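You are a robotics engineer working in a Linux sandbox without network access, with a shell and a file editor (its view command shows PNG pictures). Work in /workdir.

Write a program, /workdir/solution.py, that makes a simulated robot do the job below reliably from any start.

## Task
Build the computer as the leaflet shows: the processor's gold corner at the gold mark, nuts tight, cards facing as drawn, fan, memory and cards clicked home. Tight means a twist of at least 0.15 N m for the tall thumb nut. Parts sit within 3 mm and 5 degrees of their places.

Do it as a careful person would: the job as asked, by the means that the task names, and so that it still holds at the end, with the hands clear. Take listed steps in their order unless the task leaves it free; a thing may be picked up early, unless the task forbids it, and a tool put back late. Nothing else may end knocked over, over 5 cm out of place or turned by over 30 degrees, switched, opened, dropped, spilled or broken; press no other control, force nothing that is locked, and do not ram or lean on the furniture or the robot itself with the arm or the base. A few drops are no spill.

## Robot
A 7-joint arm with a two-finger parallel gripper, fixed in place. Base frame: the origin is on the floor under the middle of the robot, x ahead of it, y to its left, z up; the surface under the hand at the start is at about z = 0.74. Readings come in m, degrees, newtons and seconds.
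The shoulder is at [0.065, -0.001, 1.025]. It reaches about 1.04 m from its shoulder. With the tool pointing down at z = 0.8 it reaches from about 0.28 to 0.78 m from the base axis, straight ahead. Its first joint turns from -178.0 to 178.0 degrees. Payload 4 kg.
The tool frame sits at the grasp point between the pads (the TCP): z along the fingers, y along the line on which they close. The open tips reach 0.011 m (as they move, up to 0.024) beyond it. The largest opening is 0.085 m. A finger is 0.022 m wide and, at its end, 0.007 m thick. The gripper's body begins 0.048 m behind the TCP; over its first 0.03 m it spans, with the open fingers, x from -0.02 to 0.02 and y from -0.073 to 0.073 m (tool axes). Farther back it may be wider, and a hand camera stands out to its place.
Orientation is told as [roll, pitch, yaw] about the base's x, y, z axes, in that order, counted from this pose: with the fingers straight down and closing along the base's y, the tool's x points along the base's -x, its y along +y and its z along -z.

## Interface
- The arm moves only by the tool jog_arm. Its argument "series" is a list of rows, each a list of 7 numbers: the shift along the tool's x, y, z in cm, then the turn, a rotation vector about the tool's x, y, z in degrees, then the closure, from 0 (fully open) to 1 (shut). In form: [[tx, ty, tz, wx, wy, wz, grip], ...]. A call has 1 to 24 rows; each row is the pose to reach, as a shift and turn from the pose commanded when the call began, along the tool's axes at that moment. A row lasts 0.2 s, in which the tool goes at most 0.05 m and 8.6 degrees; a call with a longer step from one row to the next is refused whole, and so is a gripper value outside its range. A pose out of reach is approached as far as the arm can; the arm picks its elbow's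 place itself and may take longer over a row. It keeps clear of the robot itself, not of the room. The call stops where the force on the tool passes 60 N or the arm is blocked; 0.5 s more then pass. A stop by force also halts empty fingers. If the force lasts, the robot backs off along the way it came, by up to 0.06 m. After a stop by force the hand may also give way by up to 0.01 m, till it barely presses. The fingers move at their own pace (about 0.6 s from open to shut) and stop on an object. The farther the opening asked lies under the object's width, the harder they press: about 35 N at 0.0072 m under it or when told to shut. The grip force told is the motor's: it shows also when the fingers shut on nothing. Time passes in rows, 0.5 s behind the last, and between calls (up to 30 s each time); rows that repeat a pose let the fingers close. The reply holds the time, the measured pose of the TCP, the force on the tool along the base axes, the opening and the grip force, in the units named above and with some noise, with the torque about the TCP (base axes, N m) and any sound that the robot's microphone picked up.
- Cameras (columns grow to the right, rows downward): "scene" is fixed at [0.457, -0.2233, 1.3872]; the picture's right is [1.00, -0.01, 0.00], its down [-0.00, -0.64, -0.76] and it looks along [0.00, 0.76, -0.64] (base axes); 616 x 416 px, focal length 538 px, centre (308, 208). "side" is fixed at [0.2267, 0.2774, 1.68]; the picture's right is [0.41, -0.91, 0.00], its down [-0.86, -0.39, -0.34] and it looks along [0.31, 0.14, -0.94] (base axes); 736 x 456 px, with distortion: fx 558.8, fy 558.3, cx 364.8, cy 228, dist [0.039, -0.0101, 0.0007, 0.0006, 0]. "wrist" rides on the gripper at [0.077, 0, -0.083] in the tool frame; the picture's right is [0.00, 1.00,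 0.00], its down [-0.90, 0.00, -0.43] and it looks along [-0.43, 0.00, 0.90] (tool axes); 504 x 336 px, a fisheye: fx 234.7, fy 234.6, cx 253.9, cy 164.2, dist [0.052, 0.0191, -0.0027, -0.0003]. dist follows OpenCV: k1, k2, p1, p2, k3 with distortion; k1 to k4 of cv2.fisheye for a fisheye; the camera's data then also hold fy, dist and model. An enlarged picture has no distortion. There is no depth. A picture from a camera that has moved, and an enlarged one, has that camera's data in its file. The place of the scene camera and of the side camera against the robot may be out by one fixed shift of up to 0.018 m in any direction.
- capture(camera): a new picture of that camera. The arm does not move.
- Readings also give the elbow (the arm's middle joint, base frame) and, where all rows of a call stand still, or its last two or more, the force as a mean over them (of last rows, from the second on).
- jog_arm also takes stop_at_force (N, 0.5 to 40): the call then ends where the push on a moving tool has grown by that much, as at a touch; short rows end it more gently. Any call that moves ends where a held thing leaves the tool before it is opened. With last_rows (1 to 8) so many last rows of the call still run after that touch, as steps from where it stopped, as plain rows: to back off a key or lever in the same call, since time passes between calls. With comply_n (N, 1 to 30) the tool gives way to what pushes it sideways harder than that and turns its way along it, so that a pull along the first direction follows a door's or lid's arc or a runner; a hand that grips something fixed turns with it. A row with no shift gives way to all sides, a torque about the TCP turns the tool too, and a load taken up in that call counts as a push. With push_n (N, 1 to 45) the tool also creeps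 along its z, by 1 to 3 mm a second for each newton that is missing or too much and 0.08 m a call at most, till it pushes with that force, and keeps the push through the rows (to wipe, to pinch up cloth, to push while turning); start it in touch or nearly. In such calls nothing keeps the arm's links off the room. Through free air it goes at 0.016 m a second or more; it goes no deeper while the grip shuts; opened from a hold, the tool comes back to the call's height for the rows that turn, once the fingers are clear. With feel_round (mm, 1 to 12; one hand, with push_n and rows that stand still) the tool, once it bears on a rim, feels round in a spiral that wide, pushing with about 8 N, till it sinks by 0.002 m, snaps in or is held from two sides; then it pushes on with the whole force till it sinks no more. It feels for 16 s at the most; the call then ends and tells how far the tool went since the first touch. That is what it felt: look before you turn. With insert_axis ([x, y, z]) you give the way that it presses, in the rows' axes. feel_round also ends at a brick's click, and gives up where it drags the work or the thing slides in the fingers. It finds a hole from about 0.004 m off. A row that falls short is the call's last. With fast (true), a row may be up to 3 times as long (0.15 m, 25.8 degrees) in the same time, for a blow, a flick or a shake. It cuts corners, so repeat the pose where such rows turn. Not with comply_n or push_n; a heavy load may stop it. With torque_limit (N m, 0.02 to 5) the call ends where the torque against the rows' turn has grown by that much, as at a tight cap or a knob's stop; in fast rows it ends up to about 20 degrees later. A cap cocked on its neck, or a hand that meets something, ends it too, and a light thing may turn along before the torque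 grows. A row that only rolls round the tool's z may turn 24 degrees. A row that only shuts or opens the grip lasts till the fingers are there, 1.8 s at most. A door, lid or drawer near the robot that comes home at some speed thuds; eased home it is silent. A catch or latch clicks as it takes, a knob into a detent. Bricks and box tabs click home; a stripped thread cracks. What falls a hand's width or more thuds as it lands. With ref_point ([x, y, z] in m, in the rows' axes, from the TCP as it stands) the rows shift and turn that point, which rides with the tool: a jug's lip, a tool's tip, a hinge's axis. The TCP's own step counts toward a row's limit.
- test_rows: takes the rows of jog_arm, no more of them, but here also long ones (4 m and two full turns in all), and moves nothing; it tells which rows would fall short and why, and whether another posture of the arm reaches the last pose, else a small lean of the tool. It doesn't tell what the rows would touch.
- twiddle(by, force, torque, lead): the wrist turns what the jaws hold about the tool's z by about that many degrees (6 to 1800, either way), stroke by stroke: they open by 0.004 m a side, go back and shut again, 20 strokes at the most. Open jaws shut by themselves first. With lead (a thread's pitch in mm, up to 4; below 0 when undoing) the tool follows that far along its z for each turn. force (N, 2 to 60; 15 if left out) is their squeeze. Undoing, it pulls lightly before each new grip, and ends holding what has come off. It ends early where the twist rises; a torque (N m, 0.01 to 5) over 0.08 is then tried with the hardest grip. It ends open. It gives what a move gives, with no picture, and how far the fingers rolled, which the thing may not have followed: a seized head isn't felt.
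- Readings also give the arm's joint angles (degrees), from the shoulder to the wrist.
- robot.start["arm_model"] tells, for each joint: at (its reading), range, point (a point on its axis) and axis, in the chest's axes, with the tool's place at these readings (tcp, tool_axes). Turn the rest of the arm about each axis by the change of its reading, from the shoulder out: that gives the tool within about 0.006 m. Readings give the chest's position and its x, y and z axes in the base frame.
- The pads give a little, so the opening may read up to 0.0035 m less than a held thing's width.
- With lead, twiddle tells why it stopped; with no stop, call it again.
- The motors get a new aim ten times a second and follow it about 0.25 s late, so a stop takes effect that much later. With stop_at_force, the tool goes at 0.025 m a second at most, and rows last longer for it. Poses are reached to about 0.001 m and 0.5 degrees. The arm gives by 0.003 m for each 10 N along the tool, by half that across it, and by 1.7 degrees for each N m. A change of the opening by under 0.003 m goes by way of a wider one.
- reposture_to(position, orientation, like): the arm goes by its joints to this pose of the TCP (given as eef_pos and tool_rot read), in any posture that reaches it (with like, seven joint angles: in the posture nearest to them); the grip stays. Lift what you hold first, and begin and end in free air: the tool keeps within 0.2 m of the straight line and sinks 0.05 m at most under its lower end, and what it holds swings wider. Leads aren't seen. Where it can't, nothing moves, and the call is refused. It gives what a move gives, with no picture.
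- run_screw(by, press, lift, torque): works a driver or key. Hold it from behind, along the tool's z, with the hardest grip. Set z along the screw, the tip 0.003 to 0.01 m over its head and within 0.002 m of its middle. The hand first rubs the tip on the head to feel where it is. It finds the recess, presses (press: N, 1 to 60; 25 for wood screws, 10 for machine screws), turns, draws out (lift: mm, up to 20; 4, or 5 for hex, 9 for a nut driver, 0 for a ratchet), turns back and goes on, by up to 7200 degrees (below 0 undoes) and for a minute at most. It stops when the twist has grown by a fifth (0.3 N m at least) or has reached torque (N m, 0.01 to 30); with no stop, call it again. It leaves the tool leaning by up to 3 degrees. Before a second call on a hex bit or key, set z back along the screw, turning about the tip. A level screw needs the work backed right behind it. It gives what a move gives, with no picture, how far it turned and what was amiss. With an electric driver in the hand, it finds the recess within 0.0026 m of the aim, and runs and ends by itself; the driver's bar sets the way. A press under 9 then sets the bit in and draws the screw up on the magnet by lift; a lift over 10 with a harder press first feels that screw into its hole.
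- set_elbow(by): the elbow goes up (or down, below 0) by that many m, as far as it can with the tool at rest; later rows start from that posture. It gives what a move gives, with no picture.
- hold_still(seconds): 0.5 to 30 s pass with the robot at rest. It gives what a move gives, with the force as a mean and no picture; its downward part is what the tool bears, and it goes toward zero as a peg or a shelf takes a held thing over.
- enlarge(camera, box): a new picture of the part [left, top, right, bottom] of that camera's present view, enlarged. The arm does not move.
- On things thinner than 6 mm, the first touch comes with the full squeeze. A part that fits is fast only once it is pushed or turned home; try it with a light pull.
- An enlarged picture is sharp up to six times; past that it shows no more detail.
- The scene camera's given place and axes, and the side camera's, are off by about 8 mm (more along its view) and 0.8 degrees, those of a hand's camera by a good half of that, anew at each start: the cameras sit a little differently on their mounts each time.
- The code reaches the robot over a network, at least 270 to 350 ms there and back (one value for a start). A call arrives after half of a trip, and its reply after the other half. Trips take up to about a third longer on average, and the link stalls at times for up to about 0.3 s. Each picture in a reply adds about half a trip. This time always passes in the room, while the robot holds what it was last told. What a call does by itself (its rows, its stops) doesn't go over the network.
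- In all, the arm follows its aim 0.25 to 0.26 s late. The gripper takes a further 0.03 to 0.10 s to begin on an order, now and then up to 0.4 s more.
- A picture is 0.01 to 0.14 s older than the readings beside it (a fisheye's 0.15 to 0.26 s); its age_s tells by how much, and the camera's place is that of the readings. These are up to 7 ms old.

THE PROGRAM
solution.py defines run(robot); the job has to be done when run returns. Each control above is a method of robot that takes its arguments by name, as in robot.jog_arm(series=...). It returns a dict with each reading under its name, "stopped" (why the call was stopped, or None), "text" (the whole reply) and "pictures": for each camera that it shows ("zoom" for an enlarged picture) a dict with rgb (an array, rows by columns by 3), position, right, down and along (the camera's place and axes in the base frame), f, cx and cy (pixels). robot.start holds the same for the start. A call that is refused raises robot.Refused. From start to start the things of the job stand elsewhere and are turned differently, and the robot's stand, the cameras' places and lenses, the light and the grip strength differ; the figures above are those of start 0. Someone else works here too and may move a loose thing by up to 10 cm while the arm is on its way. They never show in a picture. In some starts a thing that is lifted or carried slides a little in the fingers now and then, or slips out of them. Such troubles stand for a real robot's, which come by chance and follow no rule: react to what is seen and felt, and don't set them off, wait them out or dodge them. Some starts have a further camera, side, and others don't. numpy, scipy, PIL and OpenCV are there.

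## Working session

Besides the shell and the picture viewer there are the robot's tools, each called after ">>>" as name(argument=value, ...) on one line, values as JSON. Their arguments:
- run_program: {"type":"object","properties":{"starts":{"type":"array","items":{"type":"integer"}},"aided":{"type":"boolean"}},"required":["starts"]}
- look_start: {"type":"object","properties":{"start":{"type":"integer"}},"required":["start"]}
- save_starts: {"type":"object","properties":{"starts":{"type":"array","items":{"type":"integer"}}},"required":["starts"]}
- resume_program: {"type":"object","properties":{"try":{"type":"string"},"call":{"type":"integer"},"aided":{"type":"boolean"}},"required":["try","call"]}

Start 0 reads:
time_s: 0.0
eef_pos: [0.181, 0.4226, 1.0365]
tool_rot: [0.0, 0.0, 0.1]
force: [-0.6, -0.3, 0.6]
ft_torque: [-0.04, 0.01, 0.01]
opening: 0.0853
gripper_force: 0.0
joint angles: [74.0, 18.7, 0.2, 85.5, -0.1, 75.8, 106.3]
elbow: [0.1005, 0.1278, 1.422]
chest position: [-0.0002, 0.0001, 1.0247]
chest axes: [[1.0, 0.0004, 0.0], [-0.0004, 1.0, 0.0], [0.0, 0.0, 1.0]]
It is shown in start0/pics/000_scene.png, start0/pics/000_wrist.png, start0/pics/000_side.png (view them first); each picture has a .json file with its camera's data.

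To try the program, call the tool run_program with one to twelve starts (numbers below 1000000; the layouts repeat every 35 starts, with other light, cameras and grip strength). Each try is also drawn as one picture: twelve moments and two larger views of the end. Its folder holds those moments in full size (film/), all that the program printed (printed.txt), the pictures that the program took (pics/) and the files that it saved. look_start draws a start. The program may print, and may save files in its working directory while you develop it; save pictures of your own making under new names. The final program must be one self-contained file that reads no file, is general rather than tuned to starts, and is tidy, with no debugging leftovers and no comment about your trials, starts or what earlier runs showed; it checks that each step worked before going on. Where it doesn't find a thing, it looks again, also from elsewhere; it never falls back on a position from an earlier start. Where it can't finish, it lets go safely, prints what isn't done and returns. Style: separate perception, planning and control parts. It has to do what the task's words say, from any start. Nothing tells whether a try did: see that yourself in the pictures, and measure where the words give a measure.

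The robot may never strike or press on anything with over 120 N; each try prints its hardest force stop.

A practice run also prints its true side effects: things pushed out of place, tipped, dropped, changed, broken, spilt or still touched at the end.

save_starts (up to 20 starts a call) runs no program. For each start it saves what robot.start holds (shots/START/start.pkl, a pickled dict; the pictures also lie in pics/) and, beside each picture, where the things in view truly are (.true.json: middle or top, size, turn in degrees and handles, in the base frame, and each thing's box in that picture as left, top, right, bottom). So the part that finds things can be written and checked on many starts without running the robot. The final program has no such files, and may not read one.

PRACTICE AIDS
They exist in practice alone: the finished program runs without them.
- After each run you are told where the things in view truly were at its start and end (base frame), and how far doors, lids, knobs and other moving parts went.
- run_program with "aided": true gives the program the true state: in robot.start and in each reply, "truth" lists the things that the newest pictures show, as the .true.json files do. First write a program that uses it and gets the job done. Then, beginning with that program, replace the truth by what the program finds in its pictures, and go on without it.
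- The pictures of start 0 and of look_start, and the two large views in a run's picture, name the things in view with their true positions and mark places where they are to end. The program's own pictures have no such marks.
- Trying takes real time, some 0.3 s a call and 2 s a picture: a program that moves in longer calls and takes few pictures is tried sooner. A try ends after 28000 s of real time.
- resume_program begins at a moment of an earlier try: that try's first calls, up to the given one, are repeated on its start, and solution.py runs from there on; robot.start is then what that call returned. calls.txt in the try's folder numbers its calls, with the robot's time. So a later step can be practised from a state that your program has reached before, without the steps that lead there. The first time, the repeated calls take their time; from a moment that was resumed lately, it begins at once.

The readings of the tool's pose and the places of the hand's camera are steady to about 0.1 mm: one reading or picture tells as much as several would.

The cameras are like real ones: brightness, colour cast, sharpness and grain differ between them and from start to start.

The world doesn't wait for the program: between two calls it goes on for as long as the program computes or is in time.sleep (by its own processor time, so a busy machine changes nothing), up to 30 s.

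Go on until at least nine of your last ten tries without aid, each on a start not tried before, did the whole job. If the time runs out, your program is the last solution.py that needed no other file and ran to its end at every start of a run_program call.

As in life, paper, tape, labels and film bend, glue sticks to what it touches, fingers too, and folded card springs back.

```bash
cd /workdir; ls -laR . | head -50; cat start0/pics/*.json; nproc; free -g; python3 -c "import cv2, scipy, numpy; print(cv2.__version__, scipy.__version__, numpy.__version__)"; pip list 2>/dev/null
```

```text
.:
total 16
drwxr-xr-x  4 agent agent 4096 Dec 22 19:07 .
drwxr-xr-x 22 root  root  4096 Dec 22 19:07 ..
drwxr-xr-x  2 agent agent 4096 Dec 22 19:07 pics
drwxr-xr-x  3 agent agent 4096 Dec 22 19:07 start0

./pics:
total 8
drwxr-xr-x 2 agent agent 4096 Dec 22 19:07 .
drwxr-xr-x 4 agent agent 4096 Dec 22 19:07 ..

./start0:
total 12
drwxr-xr-x 3 agent agent 4096 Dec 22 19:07 .
drwxr-xr-x 4 agent agent 4096 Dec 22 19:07 ..
drwxr-xr-x 2 agent agent 4096 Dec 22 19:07 pics

./start0/pics:
total 1232
drwxr-xr-x 2 agent agent   4096 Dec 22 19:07 .
drwxr-xr-x 3 agent agent   4096 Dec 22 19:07 ..
-rw-r--r-- 1 agent agent    195 Jan  1  1970 000_scene.json
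-rw-r--r-- 1 agent agent 461396 Jan  1  1970 000_scene.png
-rw-r--r-- 1 agent agent    273 Jan  1  1970 000_side.json
-rw-r--r-- 1 agent agent 523340 Jan  1  1970 000_side.png
-rw-r--r-- 1 agent agent    267 Jan  1  1970 000_wrist.json
-rw-r--r-- 1 agent agent 252872 Jan  1  1970 000_wrist.png
{"position": [0.457, -0.2233, 1.3872], "right": [1.0, -0.0056, 0.0], "down": [-0.0036, -0.6445, -0.7646], "along": [0.0042, 0.7646, -0.6445], "f": 538.2, "cx": 308.0, "cy": 208.0, "age_s": 0.101}{"position": [0.2267, 0.2774, 1.68], "right": [0.4119, -0.9112, 0.0], "down": [-0.8565, -0.3872, -0.3414], "along": [0.3111, 0.1406, -0.9399], "f": 558.8, "cx": 364.8, "cy": 228.0, "fy": 558.3, "dist": [0.039, -0.0101, 0.0007, 0.0006, 0], "model": "radial", "age_s": 0.123}{"position": [0.1036, 0.4228, 1.1202], "right": [-0.0009, 1.0, 0.0004], "down": [0.9028, 0.0006, 0.43], "along": [0.43, 0.0007, -0.9028], "f": 234.7, "cx": 253.9, "cy": 164.2, "fy": 234.6, "dist": [0.052, 0.0191, -0.0027, -0.0003], "model": "fisheye", "age_s": 0.209}2
               total        used        free      shared  buff/cache   available
Mem:               3           0           3           0           0           3
Swap:              0           0           0
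4.12.0 1.16.1 2.3.5
```

View /workdir/start0/pics/000_scene.png

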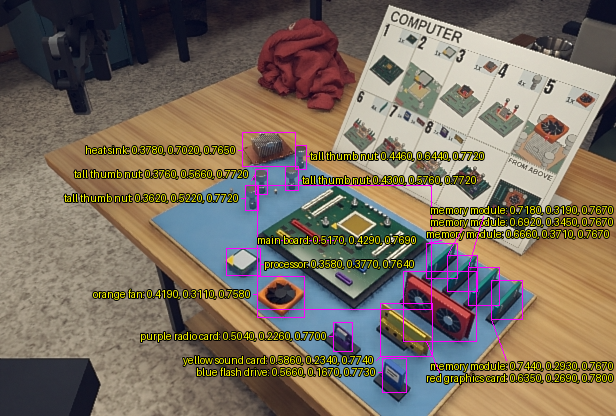

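View /workdir/start0/pics/000_wrist.png

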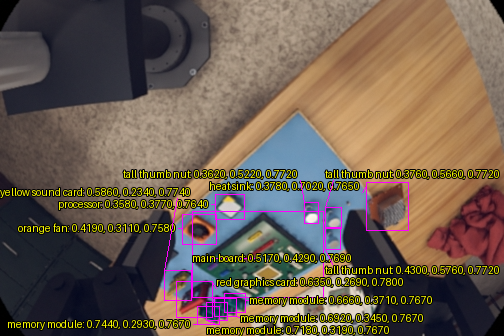

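View /workdir/start0/pics/000_side.png

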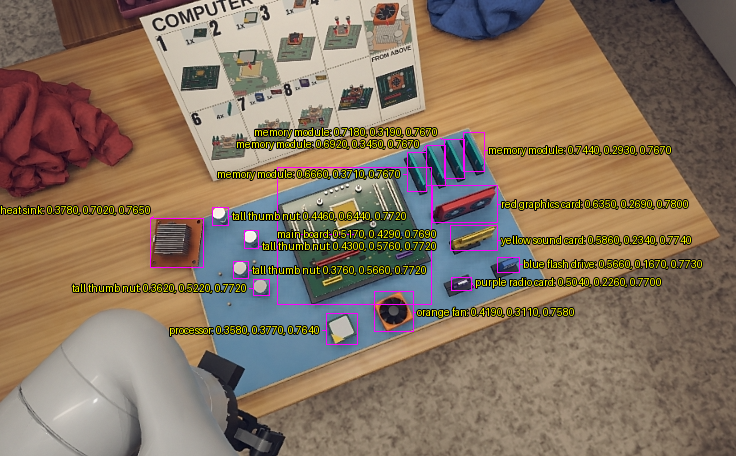

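>>> save_starts(starts=[0,1,2,3,4,5,6,7,8,9,10,11,12,13,14,15,16,17,18,19])

```text
shots/0: start.pkl, pics/000_scene.true.json, pics/000_wrist.true.json, pics/000_side.true.json
shots/1: start.pkl, pics/000_scene.true.json, pics/000_wrist.true.json, pics/000_side.true.json
shots/2: start.pkl, pics/000_scene.true.json, pics/000_wrist.true.json, pics/000_side.true.json
shots/3: start.pkl, pics/000_scene.true.json, pics/000_wrist.true.json, pics/000_side.true.json
shots/4: start.pkl, pics/000_scene.true.json, pics/000_wrist.true.json, pics/000_side.true.json
shots/5: start.pkl, pics/000_scene.true.json, pics/000_wrist.true.json, pics/000_side.true.json
shots/6: start.pkl, pics/000_scene.true.json, pics/000_wrist.true.json, pics/000_side.true.json
shots/7: start.pkl, pics/000_scene.true.json, pics/000_wrist.true.json, pics/000_side.true.json
shots/8: start.pkl, pics/000_scene.true.json, pics/000_wrist.true.json, pics/000_side.true.json
shots/9: start.pkl, pics/000_scene.true.json, pics/000_wrist.true.json, pics/000_side.true.json
shots/10: start.pkl, pics/000_scene.true.json, pics/000_wrist.true.json, pics/000_side.true.json
shots/11: start.pkl, pics/000_scene.true.json, pics/000_wrist.true.json, pics/000_side.true.json
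shots/12: start.pkl, pics/000_scene.true.json, pics/000_wrist.true.json, pics/000_side.true.json
shots/13: start.pkl, pics/000_scene.true.json, pics/000_wrist.true.json, pics/000_side.true.json
shots/14: start.pkl, pics/000_scene.true.json, pics/000_wrist.true.json, pics/000_side.true.json
shots/15: start.pkl, pics/000_scene.true.json, pics/000_wrist.true.json, pics/000_side.true.json
shots/16: start.pkl, pics/000_scene.true.json, pics/000_wrist.true.json, pics/000_side.true.json
shots/17: start.pkl, pics/000_scene.true.json, pics/000_wrist.true.json, pics/000_side.true.json
shots/18: start.pkl, pics/000_scene.true.json, pics/000_wrist.true.json, pics/000_side.true.json
shots/19: start.pkl, pics/000_scene.true.json, pics/000_wrist.true.json, pics/000_side.true.json
```

```bash
cd /workdir; ls -R shots | head -30; cat shots/0/pics/*scene*.true.json
```

```text
shots:
0
1
10
11
12
13
14
15
16
17
18
19
2
3
4
5
6
7
8
9

shots/0:
pics
start.pkl

shots/0/pics:
000_scene.json
000_scene.png
000_scene.true.json
{"time_s": 0.0, "things": [{"name": "main board", "centre": [0.517, 0.429, 0.769], "size": [0.215, 0.19, 0.037], "yaw": -45.0, "tilt": 0, "foot_top_z": [0.751, 0.788], "box": [257, 185, 431, 309]}, {"name": "processor", "centre": [0.358, 0.377, 0.764], "size": [0.038, 0.038, 0.006], "yaw": -41.0, "tilt": 0, "foot_top_z": [0.761, 0.767], "box": [226, 248, 260, 275]}, {"name": "heat sink", "centre": [0.378, 0.702, 0.765], "size": [0.086, 0.086, 0.031], "yaw": -157.0, "tilt": 10, "foot_top_z": [0.74, 0.789], "box": [242, 132, 295, 166]}, {"name": "tall thumb nut", "centre": [0.376, 0.566, 0.772], "size": [0.022, 0.022, 0.043], "yaw": 18.0, "tilt": 0, "foot_top_z": [0.751, 0.794], "box": [255, 169, 267, 194]}, {"name": "tall thumb nut", "centre": [0.362, 0.522, 0.772], "size":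 [0.022, 0.022, 0.043], "yaw": -45.0, "tilt": 0, "foot_top_z": [0.751, 0.794], "box": [245, 185, 258, 210]}, {"name": "tall thumb nut", "centre": [0.446, 0.644, 0.772], "size": [0.022, 0.022, 0.043], "yaw": 76.0, "tilt": 0, "foot_top_z": [0.751, 0.794], "box": [295, 145, 306, 169]}, {"name": "tall thumb nut", "centre": [0.43, 0.576, 0.772], "size": [0.022, 0.022, 0.043], "yaw": 142.0, "tilt": 0, "foot_top_z": [0.751, 0.794], "box": [285, 166, 298, 190]}, {"name": "orange fan", "centre": [0.419, 0.311, 0.758], "size": [0.05, 0.05, 0.015], "yaw": -40.0, "tilt": 0, "foot_top_z": [0.751, 0.766], "box": [257, 276, 304, 317]}, {"name": "memory module", "centre": [0.666, 0.371, 0.767], "size": [0.006, 0.068, 0.031], "yaw": -45.0, "tilt": 0, "foot_top_z": [0.752, 0.783], "box": [426, 243, 457, 278]}, {"name": "memory module", "centre": [0.692, 0.345, 0.767], "size": [0.006, 0.068, 0.031], "yaw": -45.0, "tilt": 0, "foot_top_z": [0.752, 0.783], "box": [447, 255, 477, 291]}, {"name": "memory module", "centre": [0.718, 0.319, 0.767], "size": [0.006, 0.068, 0.031], "yaw": -45.0, "tilt": 0, "foot_top_z": [0.752, 0.783], "box": [468, 267, 499, 305]}, {"name": "memory module", "centre": [0.744, 0.293, 0.767], "size": [0.006, 0.068, 0.031], "yaw": -45.0, "tilt": 0, "foot_top_z": [0.752, 0.783], "box": [491, 280, 522, 319]}, {"name": "red graphics card", "centre": [0.635, 0.269, 0.78], "size": [0.11, 0.013, 0.057], "yaw": -45.0, "tilt": 0, "foot_top_z": [0.752, 0.809], "box": [403, 271, 476, 341]}, {"name": "blue flash drive", "centre": [0.566, 0.167, 0.773], "size": [0.028, 0.008, 0.043], "yaw": -45.0, "tilt": 0, "foot_top_z": [0.752, 0.795], "box": [382, 358, 406, 392]}, {"name": "yellow sound card", "centre": [0.586, 0.234, 0.774], "size": [0.08, 0.008, 0.045], "yaw": -45.0, "tilt": 0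, "foot_top_z": [0.752, 0.797], "box": [380, 303, 432, 356]}, {"name": "purple radio card", "centre": [0.504, 0.226, 0.77], "size": [0.03, 0.006, 0.037], "yaw": -45.0, "tilt": 0, "foot_top_z": [0.752, 0.789], "box": [333, 322, 352, 351]}]}
```

>>> save_starts(starts=[20,21,22,23,24,25,26,27,28,29,30,31,32,33,34])

```text
shots/20: start.pkl, pics/000_scene.true.json, pics/000_wrist.true.json, pics/000_side.true.json
shots/21: start.pkl, pics/000_scene.true.json, pics/000_wrist.true.json, pics/000_side.true.json
shots/22: start.pkl, pics/000_scene.true.json, pics/000_wrist.true.json, pics/000_side.true.json
shots/23: start.pkl, pics/000_scene.true.json, pics/000_wrist.true.json, pics/000_side.true.json
shots/24: start.pkl, pics/000_scene.true.json, pics/000_wrist.true.json, pics/000_side.true.json
shots/25: start.pkl, pics/000_scene.true.json, pics/000_wrist.true.json, pics/000_side.true.json
shots/26: start.pkl, pics/000_scene.true.json, pics/000_wrist.true.json, pics/000_side.true.json
shots/27: start.pkl, pics/000_scene.true.json, pics/000_wrist.true.json, pics/000_side.true.json
shots/28: start.pkl, pics/000_scene.true.json, pics/000_wrist.true.json, pics/000_side.true.json
shots/29: start.pkl, pics/000_scene.true.json, pics/000_wrist.true.json, pics/000_side.true.json
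shots/30: start.pkl, pics/000_scene.true.json, pics/000_wrist.true.json, pics/000_side.true.json
shots/31: start.pkl, pics/000_scene.true.json, pics/000_wrist.true.json, pics/000_side.true.json
shots/32: start.pkl, pics/000_scene.true.json, pics/000_wrist.true.json, pics/000_side.true.json
shots/33: start.pkl, pics/000_scene.true.json, pics/000_wrist.true.json, pics/000_side.true.json
shots/34: start.pkl, pics/000_scene.true.json, pics/000_wrist.true.json, pics/000_side.true.json
```

```bash
cd /workdir; python3 - <<'E'
import pickle, json, glob
s=pickle.load(open('shots/0/start.pkl','rb'))
for k,v in s.items():
    if k=='pictures':
        for c,p in v.items(): print(c,{a:(b if a!='rgb' else b.shape) for a,b in p.items()})
    else: print(k,v)
for i in range(20):
    s=pickle.load(open(f'shots/{i}/start.pkl','rb'))
    th={}
    print('---',i,s['eef_pos'],s['tool_rot'],list(s['pictures']), [p['rgb'].shape for p in s['pictures'].values()])
    t=json.load(open(f'shots/{i}/pics/000_scene.true.json'))['things']
    print('; '.join(f"{x['name']} {x['centre']} {x['yaw']} {x['tilt'] or ''}" for x in t) if i<3 else [ (x['name'][:8]) for x in t])
E
```

```text
stopped None
text time_s: 0.0
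eef_pos: [0.181, 0.4226, 1.0365]
tool_rot: [0.0, 0.0, 0.1]
force: [-0.6, -0.3, 0.6]
ft_torque: [-0.04, 0.01, 0.01]
opening: 0.0853
gripper_force: 0.0
joint angles: [74.0, 18.7, 0.2, 85.5, -0.1, 75.8, 106.3]
elbow: [0.1005, 0.1278, 1.422]
chest position: [-0.0002, 0.0001, 1.0247]
chest axes: [[1.0, 0.0004, 0.0], [-0.0004, 1.0, 0.0], [0.0, 0.0, 1.0]]
time_s 0.0
eef_pos [0.181, 0.4226, 1.0365]
tool_rot [0.0, 0.0, 0.1]
force [-0.6, -0.3, 0.6]
ft_torque [-0.04, 0.01, 0.01]
opening 0.0853
gripper_force 0.0
joint angles [74.0, 18.7, 0.2, 85.5, -0.1, 75.8, 106.3]
elbow [0.1005, 0.1278, 1.422]
chest position [-0.0002, 0.0001, 1.0247]
chest axes [[1.0, 0.0004, 0.0], [-0.0004, 1.0, 0.0], [0.0, 0.0, 1.0]]
scene {'position': array([ 0.457 , -0.2233,  1.3872]), 'right': array([ 1.    , -0.0056,  0.    ]), 'down': array([-0.0036, -0.6445, -0.7646]), 'along': array([ 0.0042,  0.7646, -0.6445]), 'f': 538.2, 'cx': 308.0, 'cy': 208.0, 'age_s': 0.101, 'rgb': (416, 616, 3)}
wrist {'position': array([0.1036, 0.4228, 1.1202]), 'right': array([-9.e-04,  1.e+00,  4.e-04]), 'down': array([9.028e-01, 6.000e-04, 4.300e-01]), 'along': array([ 4.300e-01,  7.000e-04, -9.028e-01]), 'f': 234.7, 'cx': 253.9, 'cy': 164.2, 'fy': 234.6, 'dist': array([ 0.052 ,  0.0191, -0.0027, -0.0003]), 'model': 'fisheye', 'age_s': 0.209, 'rgb': (336, 504, 3)}
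side {'position': array([0.2267, 0.2774, 1.68  ]), 'right': array([ 0.4119, -0.9112,  0.    ]), 'down': array([-0.8565, -0.3872, -0.3414]), 'along': array([ 0.3111,  0.1406, -0.9399]), 'f': 558.8, 'cx': 364.8, 'cy': 228.0, 'fy': 558.3, 'dist': array([ 0.039 , -0.0101,  0.0007,  0.0006,  0.    ]), 'model': 'radial', 'age_s': 0.123, 'rgb': (456, 736, 3)}
arm_model {'at': [74.02, 18.69, 0.25, 85.53, -0.09, 75.77, 106.26], 'range': [[-175.0, 175.0], [-126.0, 126.0], [-175.0, 175.0], [2.0, 145.0], [-175.0, 175.0], [-117.0, 117.0], [-175.0, 175.0]], 'point': [[0.06, 0.0, -0.1284], [0.0652, -0.0015, 0.0], [0.0899, 0.0616, 0.1993], [0.1023, 0.1282, 0.3986], [0.1527, 0.3239, 0.3474], [0.1812, 0.4226, 0.3213], [0.181, 0.4226, 0.1539]], 'axis': [[0.0, 0.0, 1.0], [-0.9614, 0.2753, 0.0], [-0.0882, -0.3081, -0.9473], [-0.9602, 0.2792, -0.0014], [-0.271, -0.9307, 0.2456], [-0.9601, 0.2796, 0.0001], [0.0, -0.0001, 1.0]], 'slides': [False, False, False, False, False, False, False], 'tcp': [0.181, 0.4227, 0.0118], 'tool_axes': [[-1.0, -0.0005, 0.0], [-0.0005, 1.0, 0.0001], [0.0, 0.0001, -1.0]]}
--- 0 [0.181, 0.4226, 1.0365] [0.0, 0.0, 0.1] ['scene', 'wrist', 'side'] [(416, 616, 3), (336, 504, 3), (456, 736, 3)]
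main board [0.517, 0.429, 0.769] -45.0 ; processor [0.358, 0.377, 0.764] -41.0 ; heat sink [0.378, 0.702, 0.765] -157.0 10; tall thumb nut [0.376, 0.566, 0.772] 18.0 ; tall thumb nut [0.362, 0.522, 0.772] -45.0 ; tall thumb nut [0.446, 0.644, 0.772] 76.0 ; tall thumb nut [0.43, 0.576, 0.772] 142.0 ; orange fan [0.419, 0.311, 0.758] -40.0 ; memory module [0.666, 0.371, 0.767] -45.0 ; memory module [0.692, 0.345, 0.767] -45.0 ; memory module [0.718, 0.319, 0.767] -45.0 ; memory module [0.744, 0.293, 0.767] -45.0 ; red graphics card [0.635, 0.269, 0.78] -45.0 ; blue flash drive [0.566, 0.167, 0.773] -45.0 ; yellow sound card [0.586, 0.234, 0.774] -45.0 ; purple radio card [0.504, 0.226, 0.77] -45.0 
--- 1 [0.2841, 0.3617, 0.9932] [0.0, 0.0, 0.0] ['scene', 'wrist', 'side'] [(416, 616, 3), (336, 504, 3), (456, 736, 3)]
main board [0.484, 0.336, 0.769] -45.0 ; processor [0.325, 0.283, 0.764] -41.0 ; heat sink [0.2, 0.497, 0.762] 115.0 7; tall thumb nut [0.332, 0.48, 0.772] 150.0 ; tall thumb nut [0.351, 0.399, 0.772] -146.0 ; tall thumb nut [0.406, 0.535, 0.772] 57.0 ; tall thumb nut [0.4, 0.45, 0.772] 13.0 ; orange fan [0.387, 0.217, 0.758] -40.0 ; memory module [0.633, 0.279, 0.767] -45.0 ; memory module [0.659, 0.253, 0.767] -45.0 ; memory module [0.685, 0.227, 0.767] -45.0 ; memory module [0.711, 0.201, 0.767] -45.0 ; red graphics card [0.603, 0.177, 0.78] -45.0 ; blue flash drive [0.534, 0.074, 0.773] -45.0 ; yellow sound card [0.554, 0.141, 0.774] -45.0 ; purple radio card [0.472, 0.133, 0.77] -45.0 
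--- 2 [0.5432, -0.0287, 0.9978] [0.0, -0.1, 0.0] ['scene', 'wrist', 'side'] [(416, 616, 3), (336, 504, 3), (456, 736, 3)]
main board [0.484, 0.407, 0.769] -45.0 ; processor [0.325, 0.354, 0.764] -41.0 ; heat sink [0.262, 0.658, 0.761] -95.0 6; tall thumb nut [0.286, 0.541, 0.772] -45.0 ; tall thumb nut [0.329, 0.499, 0.772] -45.0 ; tall thumb nut [0.372, 0.595, 0.772] 160.0 ; tall thumb nut [0.393, 0.518, 0.772] -58.0 ; orange fan [0.387, 0.288, 0.758] -40.0 ; memory module [0.633, 0.35, 0.767] -45.0 ; memory module [0.659, 0.324, 0.767] -45.0 ; memory module [0.685, 0.298, 0.767] -45.0 ; memory module [0.711, 0.272, 0.767] -45.0 ; red graphics card [0.603, 0.248, 0.78] -45.0 ; blue flash drive [0.534, 0.145, 0.773] -45.0 ; yellow sound card [0.554, 0.212, 0.774] -45.0 ; purple radio card [0.472, 0.204, 0.77] -45.0 
--- 3 [0.0222, 0.4498, 1.007] [0.0, 0.0, 0.0] ['scene', 'wrist', 'side'] [(416, 616, 3), (336, 504, 3), (456, 736, 3)]
['main boa', 'processo', 'heat sin', 'tall thu', 'tall thu', 'tall thu', 'tall thu', 'orange f', 'memory m', 'memory m', 'memory m', 'memory m', 'red grap', 'blue fla', 'yellow s', 'purple r']
--- 4 [0.1632, 0.4297, 1.0136] [0.0, 0.0, 0.0] ['scene', 'wrist', 'side'] [(416, 616, 3), (336, 504, 3), (456, 736, 3)]
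['main boa', 'processo', 'heat sin', 'tall thu', 'tall thu', 'tall thu', 'tall thu', 'orange f', 'memory m', 'memory m', 'memory m', 'memory m', 'red grap', 'blue fla', 'yellow s', 'purple r']
--- 5 [0.4398, 0.1347, 1.0905] [0.0, 0.0, 0.0] ['scene', 'wrist', 'side'] [(416, 616, 3), (336, 504, 3), (456, 736, 3)]
['main boa', 'processo', 'heat sin', 'tall thu', 'tall thu', 'tall thu', 'tall thu', 'orange f', 'memory m', 'memory m', 'memory m', 'memory m', 'red grap', 'blue fla', 'yellow s', 'purple r']
--- 6 [0.321, 0.3051, 1.0422] [0.0, 0.0, 0.0] ['scene', 'wrist', 'side'] [(416, 616, 3), (336, 504, 3), (456, 736, 3)]
['main boa', 'processo', 'heat sin', 'tall thu', 'tall thu', 'tall thu', 'tall thu', 'orange f', 'memory m', 'memory m', 'memory m', 'memory m', 'red grap', 'blue fla', 'yellow s', 'purple r']
--- 7 [0.4139, 0.3118, 1.0249] [0.0, 0.0, 0.0] ['scene', 'wrist', 'side'] [(416, 616, 3), (336, 504, 3), (456, 736, 3)]
['main boa', 'processo', 'heat sin', 'tall thu', 'tall thu', 'tall thu', 'tall thu', 'orange f', 'memory m', 'memory m', 'memory m', 'memory m', 'red grap', 'blue fla', 'yellow s', 'purple r']
--- 8 [0.1849, 0.4211, 1.0778] [0.0, 0.0, 0.0] ['scene', 'wrist', 'side'] [(416, 616, 3), (336, 504, 3), (456, 736, 3)]
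['main boa', 'processo', 'heat sin', 'tall thu', 'tall thu', 'tall thu', 'tall thu', 'orange f', 'memory m', 'memory m', 'memory m', 'memory m', 'red grap', 'blue fla', 'yellow s', 'purple r']
--- 9 [0.4043, 0.2187, 1.091] [0.0, 0.0, 0.1] ['scene', 'wrist', 'side'] [(416, 616, 3), (336, 504, 3), (456, 736, 3)]
['main boa', 'processo', 'heat sin', 'tall thu', 'tall thu', 'tall thu', 'tall thu', 'orange f', 'memory m', 'memory m', 'memory m', 'memory m', 'red grap', 'blue fla', 'yellow s', 'purple r']
--- 10 [0.4351, -0.0123, 1.0655] [0.0, -0.1, 0.0] ['scene', 'wrist', 'side'] [(416, 616, 3), (336, 504, 3), (456, 736, 3)]
['main boa', 'processo', 'heat sin', 'tall thu', 'tall thu', 'tall thu', 'tall thu', 'orange f', 'memory m', 'memory m', 'memory m', 'memory m', 'red grap', 'blue fla', 'yellow s', 'purple r']
--- 11 [0.3497, 0.2306, 1.1012] [0.0, 0.0, 0.0] ['scene', 'wrist', 'side'] [(416, 616, 3), (336, 504, 3), (456, 736, 3)]
['main boa', 'processo', 'heat sin', 'tall thu', 'tall thu', 'tall thu', 'tall thu', 'orange f', 'memory m', 'memory m', 'memory m', 'memory m', 'red grap', 'blue fla', 'yellow s', 'purple r']
--- 12 [0.4595, -0.0174, 1.0252] [0.0, 0.0, 0.0] ['scene', 'wrist', 'side'] [(416, 616, 3), (336, 504, 3), (456, 736, 3)]
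['main boa', 'processo', 'heat sin', 'tall thu', 'tall thu', 'tall thu', 'tall thu', 'orange f', 'memory m', 'memory m', 'memory m', 'memory m', 'red grap', 'blue fla', 'yellow s', 'purple r']
--- 13 [0.2452, 0.3891, 1.0256] [0.0, 0.0, 0.0] ['scene', 'wrist', 'side'] [(416, 616, 3), (336, 504, 3), (456, 736, 3)]
['main boa', 'processo', 'heat sin', 'tall thu', 'tall thu', 'tall thu', 'tall thu', 'orange f', 'memory m', 'memory m', 'memory m', 'memory m', 'red grap', 'blue fla', 'yellow s', 'purple r']
--- 14 [0.4772, 0.2597, 1.0775] [0.0, 0.0, 0.1] ['scene', 'wrist', 'side'] [(416, 616, 3), (336, 504, 3), (456, 736, 3)]
['main boa', 'processo', 'heat sin', 'tall thu', 'tall thu', 'tall thu', 'tall thu', 'orange f', 'memory m', 'memory m', 'memory m', 'memory m', 'red grap', 'blue fla', 'yellow s', 'purple r']
--- 15 [0.4797, 0.1506, 0.9945] [0.0, -0.1, 0.0] ['scene', 'wrist', 'side'] [(416, 616, 3), (336, 504, 3), (456, 736, 3)]
['main boa', 'processo', 'heat sin', 'tall thu', 'tall thu', 'tall thu', 'tall thu', 'orange f', 'memory m', 'memory m', 'memory m', 'memory m', 'red grap', 'blue fla', 'yellow s', 'purple r']
--- 16 [0.2065, 0.4109, 1.0] [0.0, 0.0, 0.0] ['scene', 'wrist', 'side'] [(416, 616, 3), (336, 504, 3), (456, 736, 3)]
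['main boa', 'processo', 'heat sin', 'tall thu', 'tall thu', 'tall thu', 'tall thu', 'orange f', 'memory m', 'memory m', 'memory m', 'memory m', 'red grap', 'blue fla', 'yellow s', 'purple r']
--- 17 [0.4288, 0.1663, 1.0866] [0.0, 0.0, 0.0] ['scene', 'wrist', 'side'] [(416, 616, 3), (336, 504, 3), (456, 736, 3)]
['main boa', 'processo', 'heat sin', 'tall thu', 'tall thu', 'tall thu', 'tall thu', 'orange f', 'memory m', 'memory m', 'memory m', 'memory m', 'red grap', 'blue fla', 'yellow s', 'purple r']
--- 18 [0.1933, 0.4043, 1.0512] [0.0, 0.0, 0.0] ['scene', 'wrist', 'side'] [(416, 616, 3), (336, 504, 3), (456, 736, 3)]
['main boa', 'processo', 'heat sin', 'tall thu', 'tall thu', 'tall thu', 'tall thu', 'orange f', 'memory m', 'memory m', 'memory m', 'memory m', 'red grap', 'blue fla', 'yellow s', 'purple r']
--- 19 [0.1827, 0.422, 1.018] [0.0, 0.0, 0.0] ['scene', 'wrist', 'side'] [(416, 616, 3), (336, 504, 3), (456, 736, 3)]
['main boa', 'processo', 'heat sin', 'tall thu', 'tall thu', 'tall thu', 'tall thu', 'orange f', 'memory m', 'memory m', 'memory m', 'memory m', 'red grap', 'blue fla', 'yellow s', 'purple r']
```

```bash
cd /workdir; python3 - <<'E'
import pickle, json, glob, numpy as np
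def alltruth(i):
    best=[]
    for c in ('scene','side','wrist'):
        try: t=json.load(open(f'shots/{i}/pics/000_{c}.true.json'))['things']
        except Exception as e: continue
        if len(t)>len(best): best=t
    return best
for i in range(35):
    s=pickle.load(open(f'shots/{i}/start.pkl','rb'))
    t=alltruth(i)
    b=[x for x in t if x['name']=='main board'][0]
    a=np.radians(b['yaw']); R=np.array([[np.cos(a),np.sin(a)],[-np.sin(a),np.cos(a)]])
    out=[]
    for x in t:
        if x is b: continue
        p=R@(np.array(x['centre'][:2])-b['centre'][:2])*1000
        n=x['name'].split()[-1][:4] if 'card' not in x['name'] else x['name'][:3]
        if n in('modu',) and i>0: continue
        out.append(f"{n}({p[0]:.0f},{p[1]:.0f},{(x['centre'][2]-b['centre'][2])*1000:.0f}"+(f"|{(x['yaw']-b['yaw']+180)%360-180:.0f}" if n!='nut' else '')+(f" T{x['tilt']}" if x['tilt'] else '')+")")
    print(i,len(t),len(s['pictures']),b['centre'],b['yaw'],' '.join(out))
E
```

```text
0 16 3 [0.517, 0.429, 0.769] -45.0 proc(-76,-149,-5|4) sink(-291,95,-4|-112 T10) nut(-197,-3,3) nut(-175,-44,3) nut(-202,102,3) nut(-165,42,3) fan(14,-153,-11|5) modu(146,64,-2|0) modu(183,64,-2|0) modu(220,64,-2|0) modu(257,64,-2|0) red(197,-30,11|0) driv(220,-151,4|0) yel(187,-89,5|0) pur(134,-153,1|0)
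1 16 3 [0.484, 0.336, 0.769] -45.0 proc(-75,-150,-5|4) sink(-315,-87,-7|160 T7) nut(-209,-6,3) nut(-139,-49,3) nut(-196,86,3) nut(-140,21,3) fan(16,-153,-11|5) red(197,-28,11|0) driv(221,-150,4|0) yel(187,-88,5|0) pur(135,-152,1|0)
2 16 3 [0.484, 0.407, 0.769] -45.0 proc(-75,-150,-5|4) sink(-334,21,-8|-50 T6) nut(-235,-45,3) nut(-175,-45,3) nut(-212,54,3) nut(-143,14,3) fan(16,-153,-11|5) red(197,-28,11|0) driv(221,-150,4|0) yel(187,-88,5|0) pur(135,-152,1|0)
3 16 3 [0.419, 0.395, 0.769] -46.0 proc(-74,-150,-5|4) sink(-198,-136,-3|-3) nut(-377,-84,-20 T80) nut(-202,-36,3) nut(-272,11,3) nut(-219,44,3) fan(16,-153,-11|5) red(196,-27,11|0) driv(221,-148,4|0) yel(188,-87,5|0) pur(136,-151,1|0)
4 16 3 [0.449, 0.442, 0.769] -45.0 proc(-75,-150,-5|4) sink(-200,-135,-3|-3) nut(-272,-59,3) nut(-168,-6,3) nut(-223,64,3) nut(-153,89,3) fan(15,-153,-11|5) red(196,-29,11|0) driv(219,-150,4|0) yel(187,-88,5|0) pur(135,-152,1|0)
5 16 3 [0.413, 0.477, 0.769] -45.0 proc(-75,-150,-5|4) sink(-318,-49,-7|-108 T7) nut(-212,17,3) nut(-135,-22,3) nut(-250,71,3) nut(-161,102,3) fan(15,-152,-11|5) red(196,-28,11|0) driv(220,-149,4|0) yel(187,-87,5|0) pur(135,-151,1|0)
6 16 3 [0.52, 0.371, 0.769] -45.0 proc(-75,-150,-5|4) sink(-200,-135,-3|-3) nut(-274,-18,3) nut(-175,-45,3) nut(-261,60,3) nut(-200,80,3) fan(15,-153,-11|5) red(196,-29,11|0) driv(219,-150,4|0) yel(187,-88,5|0) pur(135,-152,1|0)
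7 16 3 [0.441, 0.503, 0.769] -44.0 proc(-75,-150,-5|4) sink(-200,-135,-3|-3) nut(-277,-40,3) nut(-219,-45,3) nut(-259,55,3) nut(-177,90,3) fan(15,-152,-11|5) red(195,-28,11|0) driv(219,-150,4|0) yel(187,-88,5|0) pur(135,-152,1|0)
8 16 3 [0.52, 0.371, 0.769] -45.0 proc(-76,-151,-5|4) sink(-200,-135,-3|-3) nut(-235,-45,3) nut(-197,33,3) nut(-250,100,3) nut(-190,104,3) fan(14,-153,-11|5) red(195,-28,11|0) driv(219,-150,4|0) yel(187,-88,5|0) pur(135,-152,1|0)
9 16 3 [0.484, 0.336, 0.769] -45.0 proc(-75,-150,-5|4) sink(-310,-83,-7|-93 T9) nut(-235,-45,3) nut(-175,-45,3) nut(-274,45,3) nut(-175,11,3) fan(16,-153,-11|5) red(197,-28,11|0) driv(221,-150,4|0) yel(187,-88,5|0) pur(135,-152,1|0)
10 16 3 [0.441, 0.355, 0.769] -43.0 proc(-75,-149,-5|4) sink(-201,-135,-3|-3) nut(-235,-46,3) nut(-176,-45,3) nut(-239,59,3) nut(-173,44,3) fan(15,-153,-11|5) red(196,-28,11|0) driv(220,-149,4|0) yel(187,-87,5|0) pur(135,-152,1|0)
11 16 3 [0.52, 0.301, 0.769] -45.0 proc(-74,-151,-5|4) sink(-199,-136,-3|-3) nut(-335,-21,-8 T180) nut(-165,-11,3) nut(-235,10,3) nut(-201,75,3) fan(15,-153,-11|5) red(196,-29,11|0) driv(220,-151,4|0) yel(187,-88,5|0) pur(135,-152,1|0)
12 16 3 [0.449, 0.371, 0.769] -45.0 proc(-75,-150,-5|4) sink(-200,-135,-3|-3) nut(-218,-48,3) nut(-175,-45,3) nut(-268,-9,3) nut(-173,42,3) fan(15,-153,-11|5) red(196,-29,11|0) driv(220,-149,4|0) yel(187,-88,5|0) pur(135,-152,1|0)
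13 16 3 [0.434, 0.421, 0.769] -44.0 proc(-76,-150,-5|4) sink(-201,-134,-3|-3) nut(-273,-29,3) nut(-157,-29,3) nut(-246,40,3) nut(-191,50,3) fan(14,-154,-11|5) red(196,-30,11|0) driv(219,-152,4|0) yel(187,-90,5|0) pur(134,-153,1|0)
14 16 3 [0.471, 0.388, 0.769] -46.0 proc(-74,-151,-5|4) sink(-329,-34,-7|-50 T6) nut(-235,-47,3) nut(-175,-47,3) nut(-278,57,3) nut(-198,105,3) fan(16,-153,-11|5) red(196,-27,11|0) driv(221,-148,4|0) yel(188,-87,5|0) pur(136,-151,1|0)
15 16 3 [0.52, 0.371, 0.769] -45.0 proc(-76,-151,-5|4) sink(-200,-135,-3|-3) nut(-235,-45,3) nut(-183,-9,3) nut(-202,107,3) nut(-138,18,3) fan(14,-153,-11|5) red(195,-28,11|0) driv(219,-150,4|0) yel(187,-88,5|0) pur(135,-152,1|0)
16 16 3 [0.413, 0.407, 0.769] -45.0 proc(-75,-150,-5|4) sink(-315,35,-7|140 T7) nut(-218,-34,3) nut(-175,-45,3) nut(-223,63,3) nut(-134,92,3) fan(16,-153,-11|5) red(197,-28,11|0) driv(221,-150,4|0) yel(188,-88,5|0) pur(136,-151,1|0)
17 16 3 [0.451, 0.365, 0.769] -46.0 proc(-74,-151,-5|4) sink(-198,-136,-3|-3) nut(-246,-16,3) nut(-175,-47,3) nut(-239,52,3) nut(-143,28,3) fan(16,-153,-11|5) red(196,-27,11|0) driv(221,-148,4|0) yel(188,-87,5|0) pur(136,-151,1|0)
18 16 3 [0.343, 0.407, 0.769] -45.0 proc(-75,-150,-5|4) sink(-320,-103,-7|78 T7) nut(-235,-45,3) nut(-148,-33,3) nut(-226,78,3) nut(-178,81,3) fan(15,-153,-11|5) red(196,-29,11|0) driv(220,-151,4|0) yel(187,-88,5|0) pur(135,-152,1|0)
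19 16 3 [0.416, 0.391, 0.769] -46.0 proc(-74,-151,-5|4) sink(-314,-102,-7|-104 T7) nut(-235,-46,3) nut(-138,-10,3) nut(-259,36,3) nut(-210,51,3) fan(16,-153,-11|5) red(196,-28,11|0) driv(221,-150,4|0) yel(188,-87,5|0) pur(136,-152,1|0)
20 16 3 [0.413, 0.407, 0.769] -45.0 proc(-75,-150,-5|4) sink(-199,-134,-3|-3) nut(-185,11,3) nut(-136,-53,3) nut(-221,61,3) nut(-155,64,3) fan(16,-153,-11|5) red(197,-28,11|0) driv(221,-150,4|0) yel(188,-88,5|0) pur(136,-151,1|0)
21 16 3 [0.518, 0.359, 0.769] -47.0 proc(-75,-150,-5|4) sink(-200,-136,-3|-3) nut(-235,-46,3) nut(-175,-46,3) nut(-256,43,3) nut(-145,75,3) fan(15,-154,-11|5) red(196,-29,11|0) driv(220,-151,4|0) yel(187,-88,5|0) pur(136,-152,1|0)
22 16 3 [0.414, 0.407, 0.769] -45.0 proc(-75,-150,-5|4) sink(-200,-135,-3|-3) nut(-199,15,3) nut(-175,-45,3) nut(-219,61,3) nut(-155,76,3) fan(15,-153,-11|5) red(196,-29,11|0) driv(220,-151,4|0) yel(187,-88,5|0) pur(135,-152,1|0)
23 16 3 [0.555, 0.336, 0.769] -45.0 proc(-75,-150,-5|4) sink(-333,15,-8|-114 T6) nut(-240,-36,3) nut(-175,-45,3) nut(-197,25,3) nut(-161,100,3) fan(15,-153,-11|5) red(197,-28,11|0) driv(221,-150,4|0) yel(187,-88,5|0) pur(135,-152,1|0)
24 16 3 [0.524, 0.354, 0.769] -45.0 proc(-74,-151,-5|4) sink(-199,-136,-3|-3) nut(-336,-70,-8 T180) nut(-151,-48,3) nut(-272,-1,3) nut(-195,93,3) fan(16,-153,-11|5) red(197,-28,11|0) driv(221,-149,4|0) yel(188,-88,5|0) pur(136,-151,1|0)
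25 16 3 [0.405, 0.328, 0.769] -45.0 proc(-74,-150,-5|4) sink(-328,-76,-8|-28 T6) nut(-246,6,3) nut(-136,-8,3) nut(-221,51,3) nut(-173,92,3) fan(16,-153,-11|5) red(197,-27,11|0) driv(221,-148,4|0) yel(188,-86,5|0) pur(136,-151,1|0)
26 16 3 [0.444, 0.352, 0.769] -46.0 proc(-76,-149,-5|4) sink(-201,-134,-3|-3) nut(-218,-17,3) nut(-152,-22,3) nut(-376,40,-20 T81) nut(-176,53,3) fan(14,-153,-11|5) red(196,-29,11|0) driv(218,-151,4|0) yel(186,-89,5|0) pur(133,-153,1|0)
27 16 3 [0.484, 0.477, 0.769] -45.0 proc(-75,-150,-5|4) sink(-200,-135,-3|-3) nut(-276,8,3) nut(-175,-45,3) nut(-247,66,3) nut(-158,51,3) fan(15,-152,-11|5) red(196,-28,11|0) driv(220,-149,4|0) yel(187,-88,5|0) pur(134,-151,1|0)
28 16 3 [0.413, 0.407, 0.769] -45.0 proc(-75,-150,-5|4) sink(-317,11,-8|-92 T8) nut(-226,41,3) nut(-175,-45,3) nut(-221,100,3) nut(-146,108,3) fan(16,-153,-11|5) red(197,-28,11|0) driv(221,-150,4|0) yel(188,-88,5|0) pur(136,-151,1|0)
29 16 3 [0.449, 0.301, 0.769] -45.0 proc(-75,-150,-5|4) sink(-200,-135,-3|-3) nut(-337,-37,-8 T180) nut(-186,-8,3) nut(-270,102,3) nut(-177,83,3) fan(15,-153,-11|5) red(196,-29,11|0) driv(220,-151,4|0) yel(187,-88,5|0) pur(135,-152,1|0)
30 16 3 [0.374, 0.437, 0.769] -44.0 proc(-75,-150,-5|4) sink(-200,-136,-3|-3) nut(-235,-46,3) nut(-161,-37,3) nut(-264,94,3) nut(-187,31,3) fan(16,-153,-11|5) red(197,-28,11|0) driv(221,-150,4|0) yel(187,-87,5|0) pur(135,-152,1|0)
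31 16 3 [0.413, 0.407, 0.769] -45.0 proc(-75,-150,-5|4) sink(-328,-49,-8|-97 T7) nut(-212,35,3) nut(-175,-45,3) nut(-255,76,3) nut(-158,105,3) fan(16,-153,-11|5) red(197,-28,11|0) driv(221,-150,4|0) yel(188,-88,5|0) pur(136,-151,1|0)
32 16 3 [0.484, 0.336, 0.769] -45.0 proc(-75,-150,-5|4) sink(-316,-43,-7|95 T8) nut(-235,-45,3) nut(-187,-11,3) nut(-250,77,3) nut(-158,81,3) fan(16,-153,-11|5) red(197,-28,11|0) driv(221,-150,4|0) yel(187,-88,5|0) pur(135,-152,1|0)
33 16 3 [0.481, 0.473, 0.769] -46.0 proc(-74,-151,-5|4) sink(-326,-69,-8|-103 T7) nut(-235,-46,3) nut(-200,-40,3) nut(-272,44,3) nut(-181,76,3) fan(15,-152,-11|5) red(196,-28,11|0) driv(220,-149,4|0) yel(187,-87,5|0) pur(136,-152,1|0)
34 16 3 [0.511, 0.356, 0.769] -46.0 proc(-76,-149,-5|4) sink(-201,-134,-3|-3) nut(-251,-25,3) nut(-184,-34,3) nut(-263,79,3) nut(-138,58,3) fan(15,-153,-11|5) red(196,-29,11|0) driv(219,-150,4|0) yel(187,-89,5|0) pur(134,-152,1|0)
```

```bash
cd /workdir; cat > solution.py <<'E'
import numpy as np, pickle
def run(robot):
    print([k for k in robot.start])
    print(dir(robot))
    print(robot.start.get('truth'))
    for box in ([330,0,616,260],[370,25,470,125],[450,40,550,140],[510,70,616,170],[335,85,435,185],[395,110,495,210],[460,140,560,240],[250,180,440,320],[290,190,400,270],[370,230,530,400],[210,230,320,330],[225,120,325,220]):
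        r=robot.enlarge(camera='scene',box=box)
    print(r['text'], {k:(v if k!='rgb' else v.shape) for k,v in r['pictures']['zoom'].items()})
    for box in ([270,160,440,310],[400,120,540,310],[310,280,430,360],[140,190,290,310]):
        r=robot.enlarge(camera='side',box=box)
    print(r['text'], {k:(v if k!='rgb' else v.shape) for k,v in r['pictures']['zoom'].items()})
E
```

```text
(no output)
```

>>> run_program(starts=[0], aided=true)

```text
start 0: the program ran to its end; ended at 8 s after 16 calls; force stops 0; side effects: none; picture: runs/003_start0/film.png
truly, at the start (base frame, m): main board middle [0.517, 0.429, 0.769], turned -45.0 degrees; processor middle [0.358, 0.377, 0.764], turned -41.0 degrees; heat sink middle [0.378, 0.702, 0.765], turned -157.0 degrees; tall thumb nut middle [0.376, 0.566, 0.772], turned 18.0 degrees; tall thumb nut middle [0.362, 0.522, 0.772], turned -45.0 degrees; tall thumb nut middle [0.446, 0.644, 0.772], turned 76.0 degrees; tall thumb nut middle [0.43, 0.576, 0.772], turned 142.0 degrees; orange fan middle [0.419, 0.311, 0.758], turned -40.0 degrees; memory module middle [0.666, 0.371, 0.767], turned -45.0 degrees; memory module middle [0.692, 0.345, 0.767], turned -45.0 degrees; memory module middle [0.718, 0.319, 0.767], turned -45.0 degrees; memory module middle [0.744, 0.293, 0.767], turned -45.0 degrees; red graphics card middle [0.635, 0.269, 0.78], turned -45.0 degrees; blue flash drive middle [0.566, 0.167, 0.773], turned -45.0 degrees; yellow sound card middle [0.586, 0.234, 0.774], turned -45.0 degrees; purple radio card middle [0.504, 0.226, 0.77], turned -45.0 degrees
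truly, at the end (base frame, m): main board middle [0.517, 0.429, 0.769], turned -45.0 degrees; processor middle [0.358, 0.377, 0.764], turned -41.0 degrees; heat sink middle [0.378, 0.702, 0.765], turned -157.0 degrees; tall thumb nut middle [0.376, 0.566, 0.772], turned 18.0 degrees; tall thumb nut middle [0.362, 0.522, 0.772], turned -45.0 degrees; tall thumb nut middle [0.446, 0.644, 0.772], turned 76.0 degrees; tall thumb nut middle [0.43, 0.576, 0.772], turned 142.0 degrees; orange fan middle [0.419, 0.311, 0.758], turned -40.0 degrees; memory module middle [0.666, 0.371, 0.767], turned -45.0 degrees; memory module middle [0.692, 0.345, 0.767], turned -45.0 degrees; memory module middle [0.718, 0.319, 0.767], turned -45.0 degrees; memory module middle [0.744, 0.293, 0.767], turned -45.0 degrees; red graphics card middle [0.635, 0.269, 0.78], turned -45.0 degrees; blue flash drive middle [0.566, 0.167, 0.773], turned -45.0 degrees; yellow sound card middle [0.586, 0.234, 0.774], turned -45.0 degrees; purple radio card middle [0.504, 0.226, 0.77], turned -45.0 degrees
l thumb nut', 'centre': [0.376, 0.566, 0.772], 'size': [0.022, 0.022, 0.043], 'yaw': 18.0, 'tilt': 0, 'foot_top_z': [0.751, 0.794]}, {'name': 'tall thumb nut', 'centre': [0.362, 0.522, 0.772], 'size': [0.022, 0.022, 0.043], 'yaw': -45.0, 'tilt': 0, 'foot_top_z': [0.751, 0.794]}, {'name': 'tall thumb nut', 'centre': [0.446, 0.644, 0.772], 'size': [0.022, 0.022, 0.043], 'yaw': 76.0, 'tilt': 0, 'foot_top_z': [0.751, 0.794]}, {'name': 'tall thumb nut', 'centre': [0.43, 0.576, 0.772], 'size': [0.022, 0.022, 0.043], 'yaw': 142.0, 'tilt': 0, 'foot_top_z': [0.751, 0.794]}, {'name': 'orange fan', 'centre': [0.419, 0.311, 0.758], 'size': [0.05, 0.05, 0.015], 'yaw': -40.0, 'tilt': 0, 'foot_top_z': [0.751, 0.766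]}, {'name': 'memory module', 'centre': [0.666, 0.371, 0.767], 'size': [0.006, 0.068, 0.031], 'yaw': -45.0, 'tilt': 0, 'foot_top_z': [0.752, 0.783]}, {'name': 'memory module', 'centre': [0.692, 0.345, 0.767], 'size': [0.006, 0.068, 0.031], 'yaw': -45.0, 'tilt': 0, 'foot_top_z': [0.752, 0.783]}, {'name': 'memory module', 'centre': [0.718, 0.319, 0.767], 'size': [0.006, 0.068, 0.031], 'yaw': -45.0, 'tilt': 0, 'foot_top_z': [0.752, 0.783]}, {'name': 'memory module', 'centre': [0.744, 0.293, 0.767], 'size': [0.006, 0.068, 0.031], 'yaw': -45.0, 'tilt': 0, 'foot_top_z': [0.752, 0.783]}, {'name': 'red graphics card', 'centre': [0.635, 0.269, 0.78], 'size': [0.11, 0.013, 0.057], 'yaw': -45.0, 'tilt': 0, 'foot_top_z': [0.752, 0.809]}, {'name': 'blue flash drive', 'centre': [0.566, 0.167, 0.773], 'size': [0.028, 0.008, 0.043], 'yaw': -45.0, 'tilt': 0, 'foot_top_z': [0.752, 0.795]}, {'name': 'yellow sound card', 'centre': [0.586, 0.234, 0.774], 'size': [0.08, 0.008, 0.045], 'yaw': -45.0, 'tilt': 0, 'foot_top_z': [0.752, 0.797]}, {'name': 'purple radio card', 'centre': [0.504, 0.226, 0.77], 'size': [0.03, 0.006, 0.037], 'yaw': -45.0, 'tilt': 0, 'foot_top_z': [0.752, 0.789]}]
4.16 times; it has an f, cx and cy of its own {'position': array([ 0.457 , -0.2233,  1.3872]), 'right': array([ 1.    , -0.0056,  0.    ]), 'down': array([-0.0036, -0.6445, -0.7646]), 'along': array([ 0.0042,  0.7646, -0.6445]), 'f': 2239.1, 'cx': 445.3, 'cy': 366.1, 'age_s': 0.105, 'rgb': (416, 616, 3)}
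3.79 times; it has an f, cx and cy of its own {'position': array([0.2267, 0.2774, 1.68  ]), 'right': array([ 0.4119, -0.9112,  0.    ]), 'down': array([-0.8565, -0.3872, -0.3414]), 'along': array([ 0.3111,  0.1406, -0.9399]), 'f': 2116.7, 'cx': 932.9, 'cy': 143.7, 'age_s': 0.105, 'rgb': (454, 736, 3)}
```

```bash
cd /workdir; ls runs/003_start0 runs/003_start0/pics; head -c 1200 runs/003_start0/printed.txt; cat runs/003_start0/calls.txt
cat > /workdir/mont.py <<'E'
import sys, cv2, numpy as np
def mont(files, out, cols=2, scale=1.0):
    ims=[cv2.imread(f) if isinstance(f,str) else f for f in files]
    ims=[cv2.resize(i,None,fx=scale,fy=scale,interpolation=cv2.INTER_AREA if scale<1 else cv2.INTER_CUBIC) for i in ims]
    h=max(i.shape[0] for i in ims); w=max(i.shape[1] for i in ims)
    rows=(len(ims)+cols-1)//cols
    M=np.zeros((rows*h,cols*w,3),np.uint8)
    for k,i in enumerate(ims): M[k//cols*h:k//cols*h+i.shape[0],k%cols*w:k%cols*w+i.shape[1]]=i
    cv2.imwrite(out,M)
if __name__=='__main__':
    mont(sys.argv[4:],sys.argv[1],int(sys.argv[2]),float(sys.argv[3]))
E
mkdir -p v; python3 mont.py v/a.png 3 1 $(ls runs/003_start0/pics/*zoom*.png | sed -n 2,7p);  python3 mont.py v/b.png 3 1 $(ls runs/003_start0/pics/*zoom*.png | sed -n '1p;8,12p'); python3 mont.py v/c.png 2 1 $(ls runs/003_start0/pics/*zoom*.png | sed -n '13,16p')
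```

```text
runs/003_start0:
calls.txt
film
film.png
pics
printed.txt
solution.py

runs/003_start0/pics:
000_scene.json
000_scene.png
000_side.json
000_side.png
000_wrist.json
000_wrist.png
001_zoom.json
001_zoom.png
002_zoom.json
002_zoom.png
003_zoom.json
003_zoom.png
004_zoom.json
004_zoom.png
005_zoom.json
005_zoom.png
006_zoom.json
006_zoom.png
007_zoom.json
007_zoom.png
008_zoom.json
008_zoom.png
009_zoom.json
009_zoom.png
010_zoom.json
010_zoom.png
011_zoom.json
011_zoom.png
012_zoom.json
012_zoom.png
014_zoom.json
014_zoom.png
015_zoom.json
015_zoom.png
016_zoom.json
016_zoom.png
017_zoom.json
017_zoom.png
['stopped', 'text', 'time_s', 'eef_pos', 'tool_rot', 'force', 'ft_torque', 'opening', 'gripper_force', 'joint angles', 'elbow', 'chest position', 'chest axes', 'truth', 'pictures', 'arm_model']
['Refused', '__class__', '__delattr__', '__dict__', '__dir__', '__doc__', '__eq__', '__firstlineno__', '__format__', '__ge__', '__getattr__', '__getattribute__', '__getstate__', '__gt__', '__hash__', '__init__', '__init_subclass__', '__le__', '__lt__', '__module__', '__ne__', '__new__', '__reduce__', '__reduce_ex__', '__repr__', '__setattr__', '__sizeof__', '__static_attributes__', '__str__', '__subclasshook__', '__weakref__', '_answer', '_n', 'start']
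[{'name': 'main board', 'centre': [0.517, 0.429, 0.769], 'size': [0.215, 0.19, 0.037], 'yaw': -45.0, 'tilt': 0, 'foot_top_z': [0.751, 0.788]}, {'name': 'processor', 'centre': [0.358, 0.377, 0.764], 'size': [0.038, 0.038, 0.006], 'yaw': -41.0, 'tilt': 0, 'foot_top_z': [0.761, 0.767]}, {'name': 'heat sink', 'centre': [0.378, 0.702, 0.765], 'size': [0.086, 0.086, 0.031], 'yaw': -157.0, 'tilt': 10, 'foot_top_z': [0.74, 0.789]}, {'name': 'tall thumb nut', 'centre': [0.376, 0.566, 0.772], 'size': [0.022, 0.022, 0.043], 'yaw': 18.0, 'tilt': 0, 'foot_1 0.2 s enlarge
2 0.7 s enlarge
3 1.1 s enlarge
4 1.6 s enlarge
5 2.1 s enlarge
6 2.5 s enlarge
7 3.0 s enlarge
8 3.5 s enlarge
9 4.0 s enlarge
10 4.4 s enlarge
11 4.9 s enlarge
12 5.4 s enlarge
13 5.8 s enlarge
14 6.3 s enlarge
15 6.8 s enlarge
16 7.2 s enlarge
```

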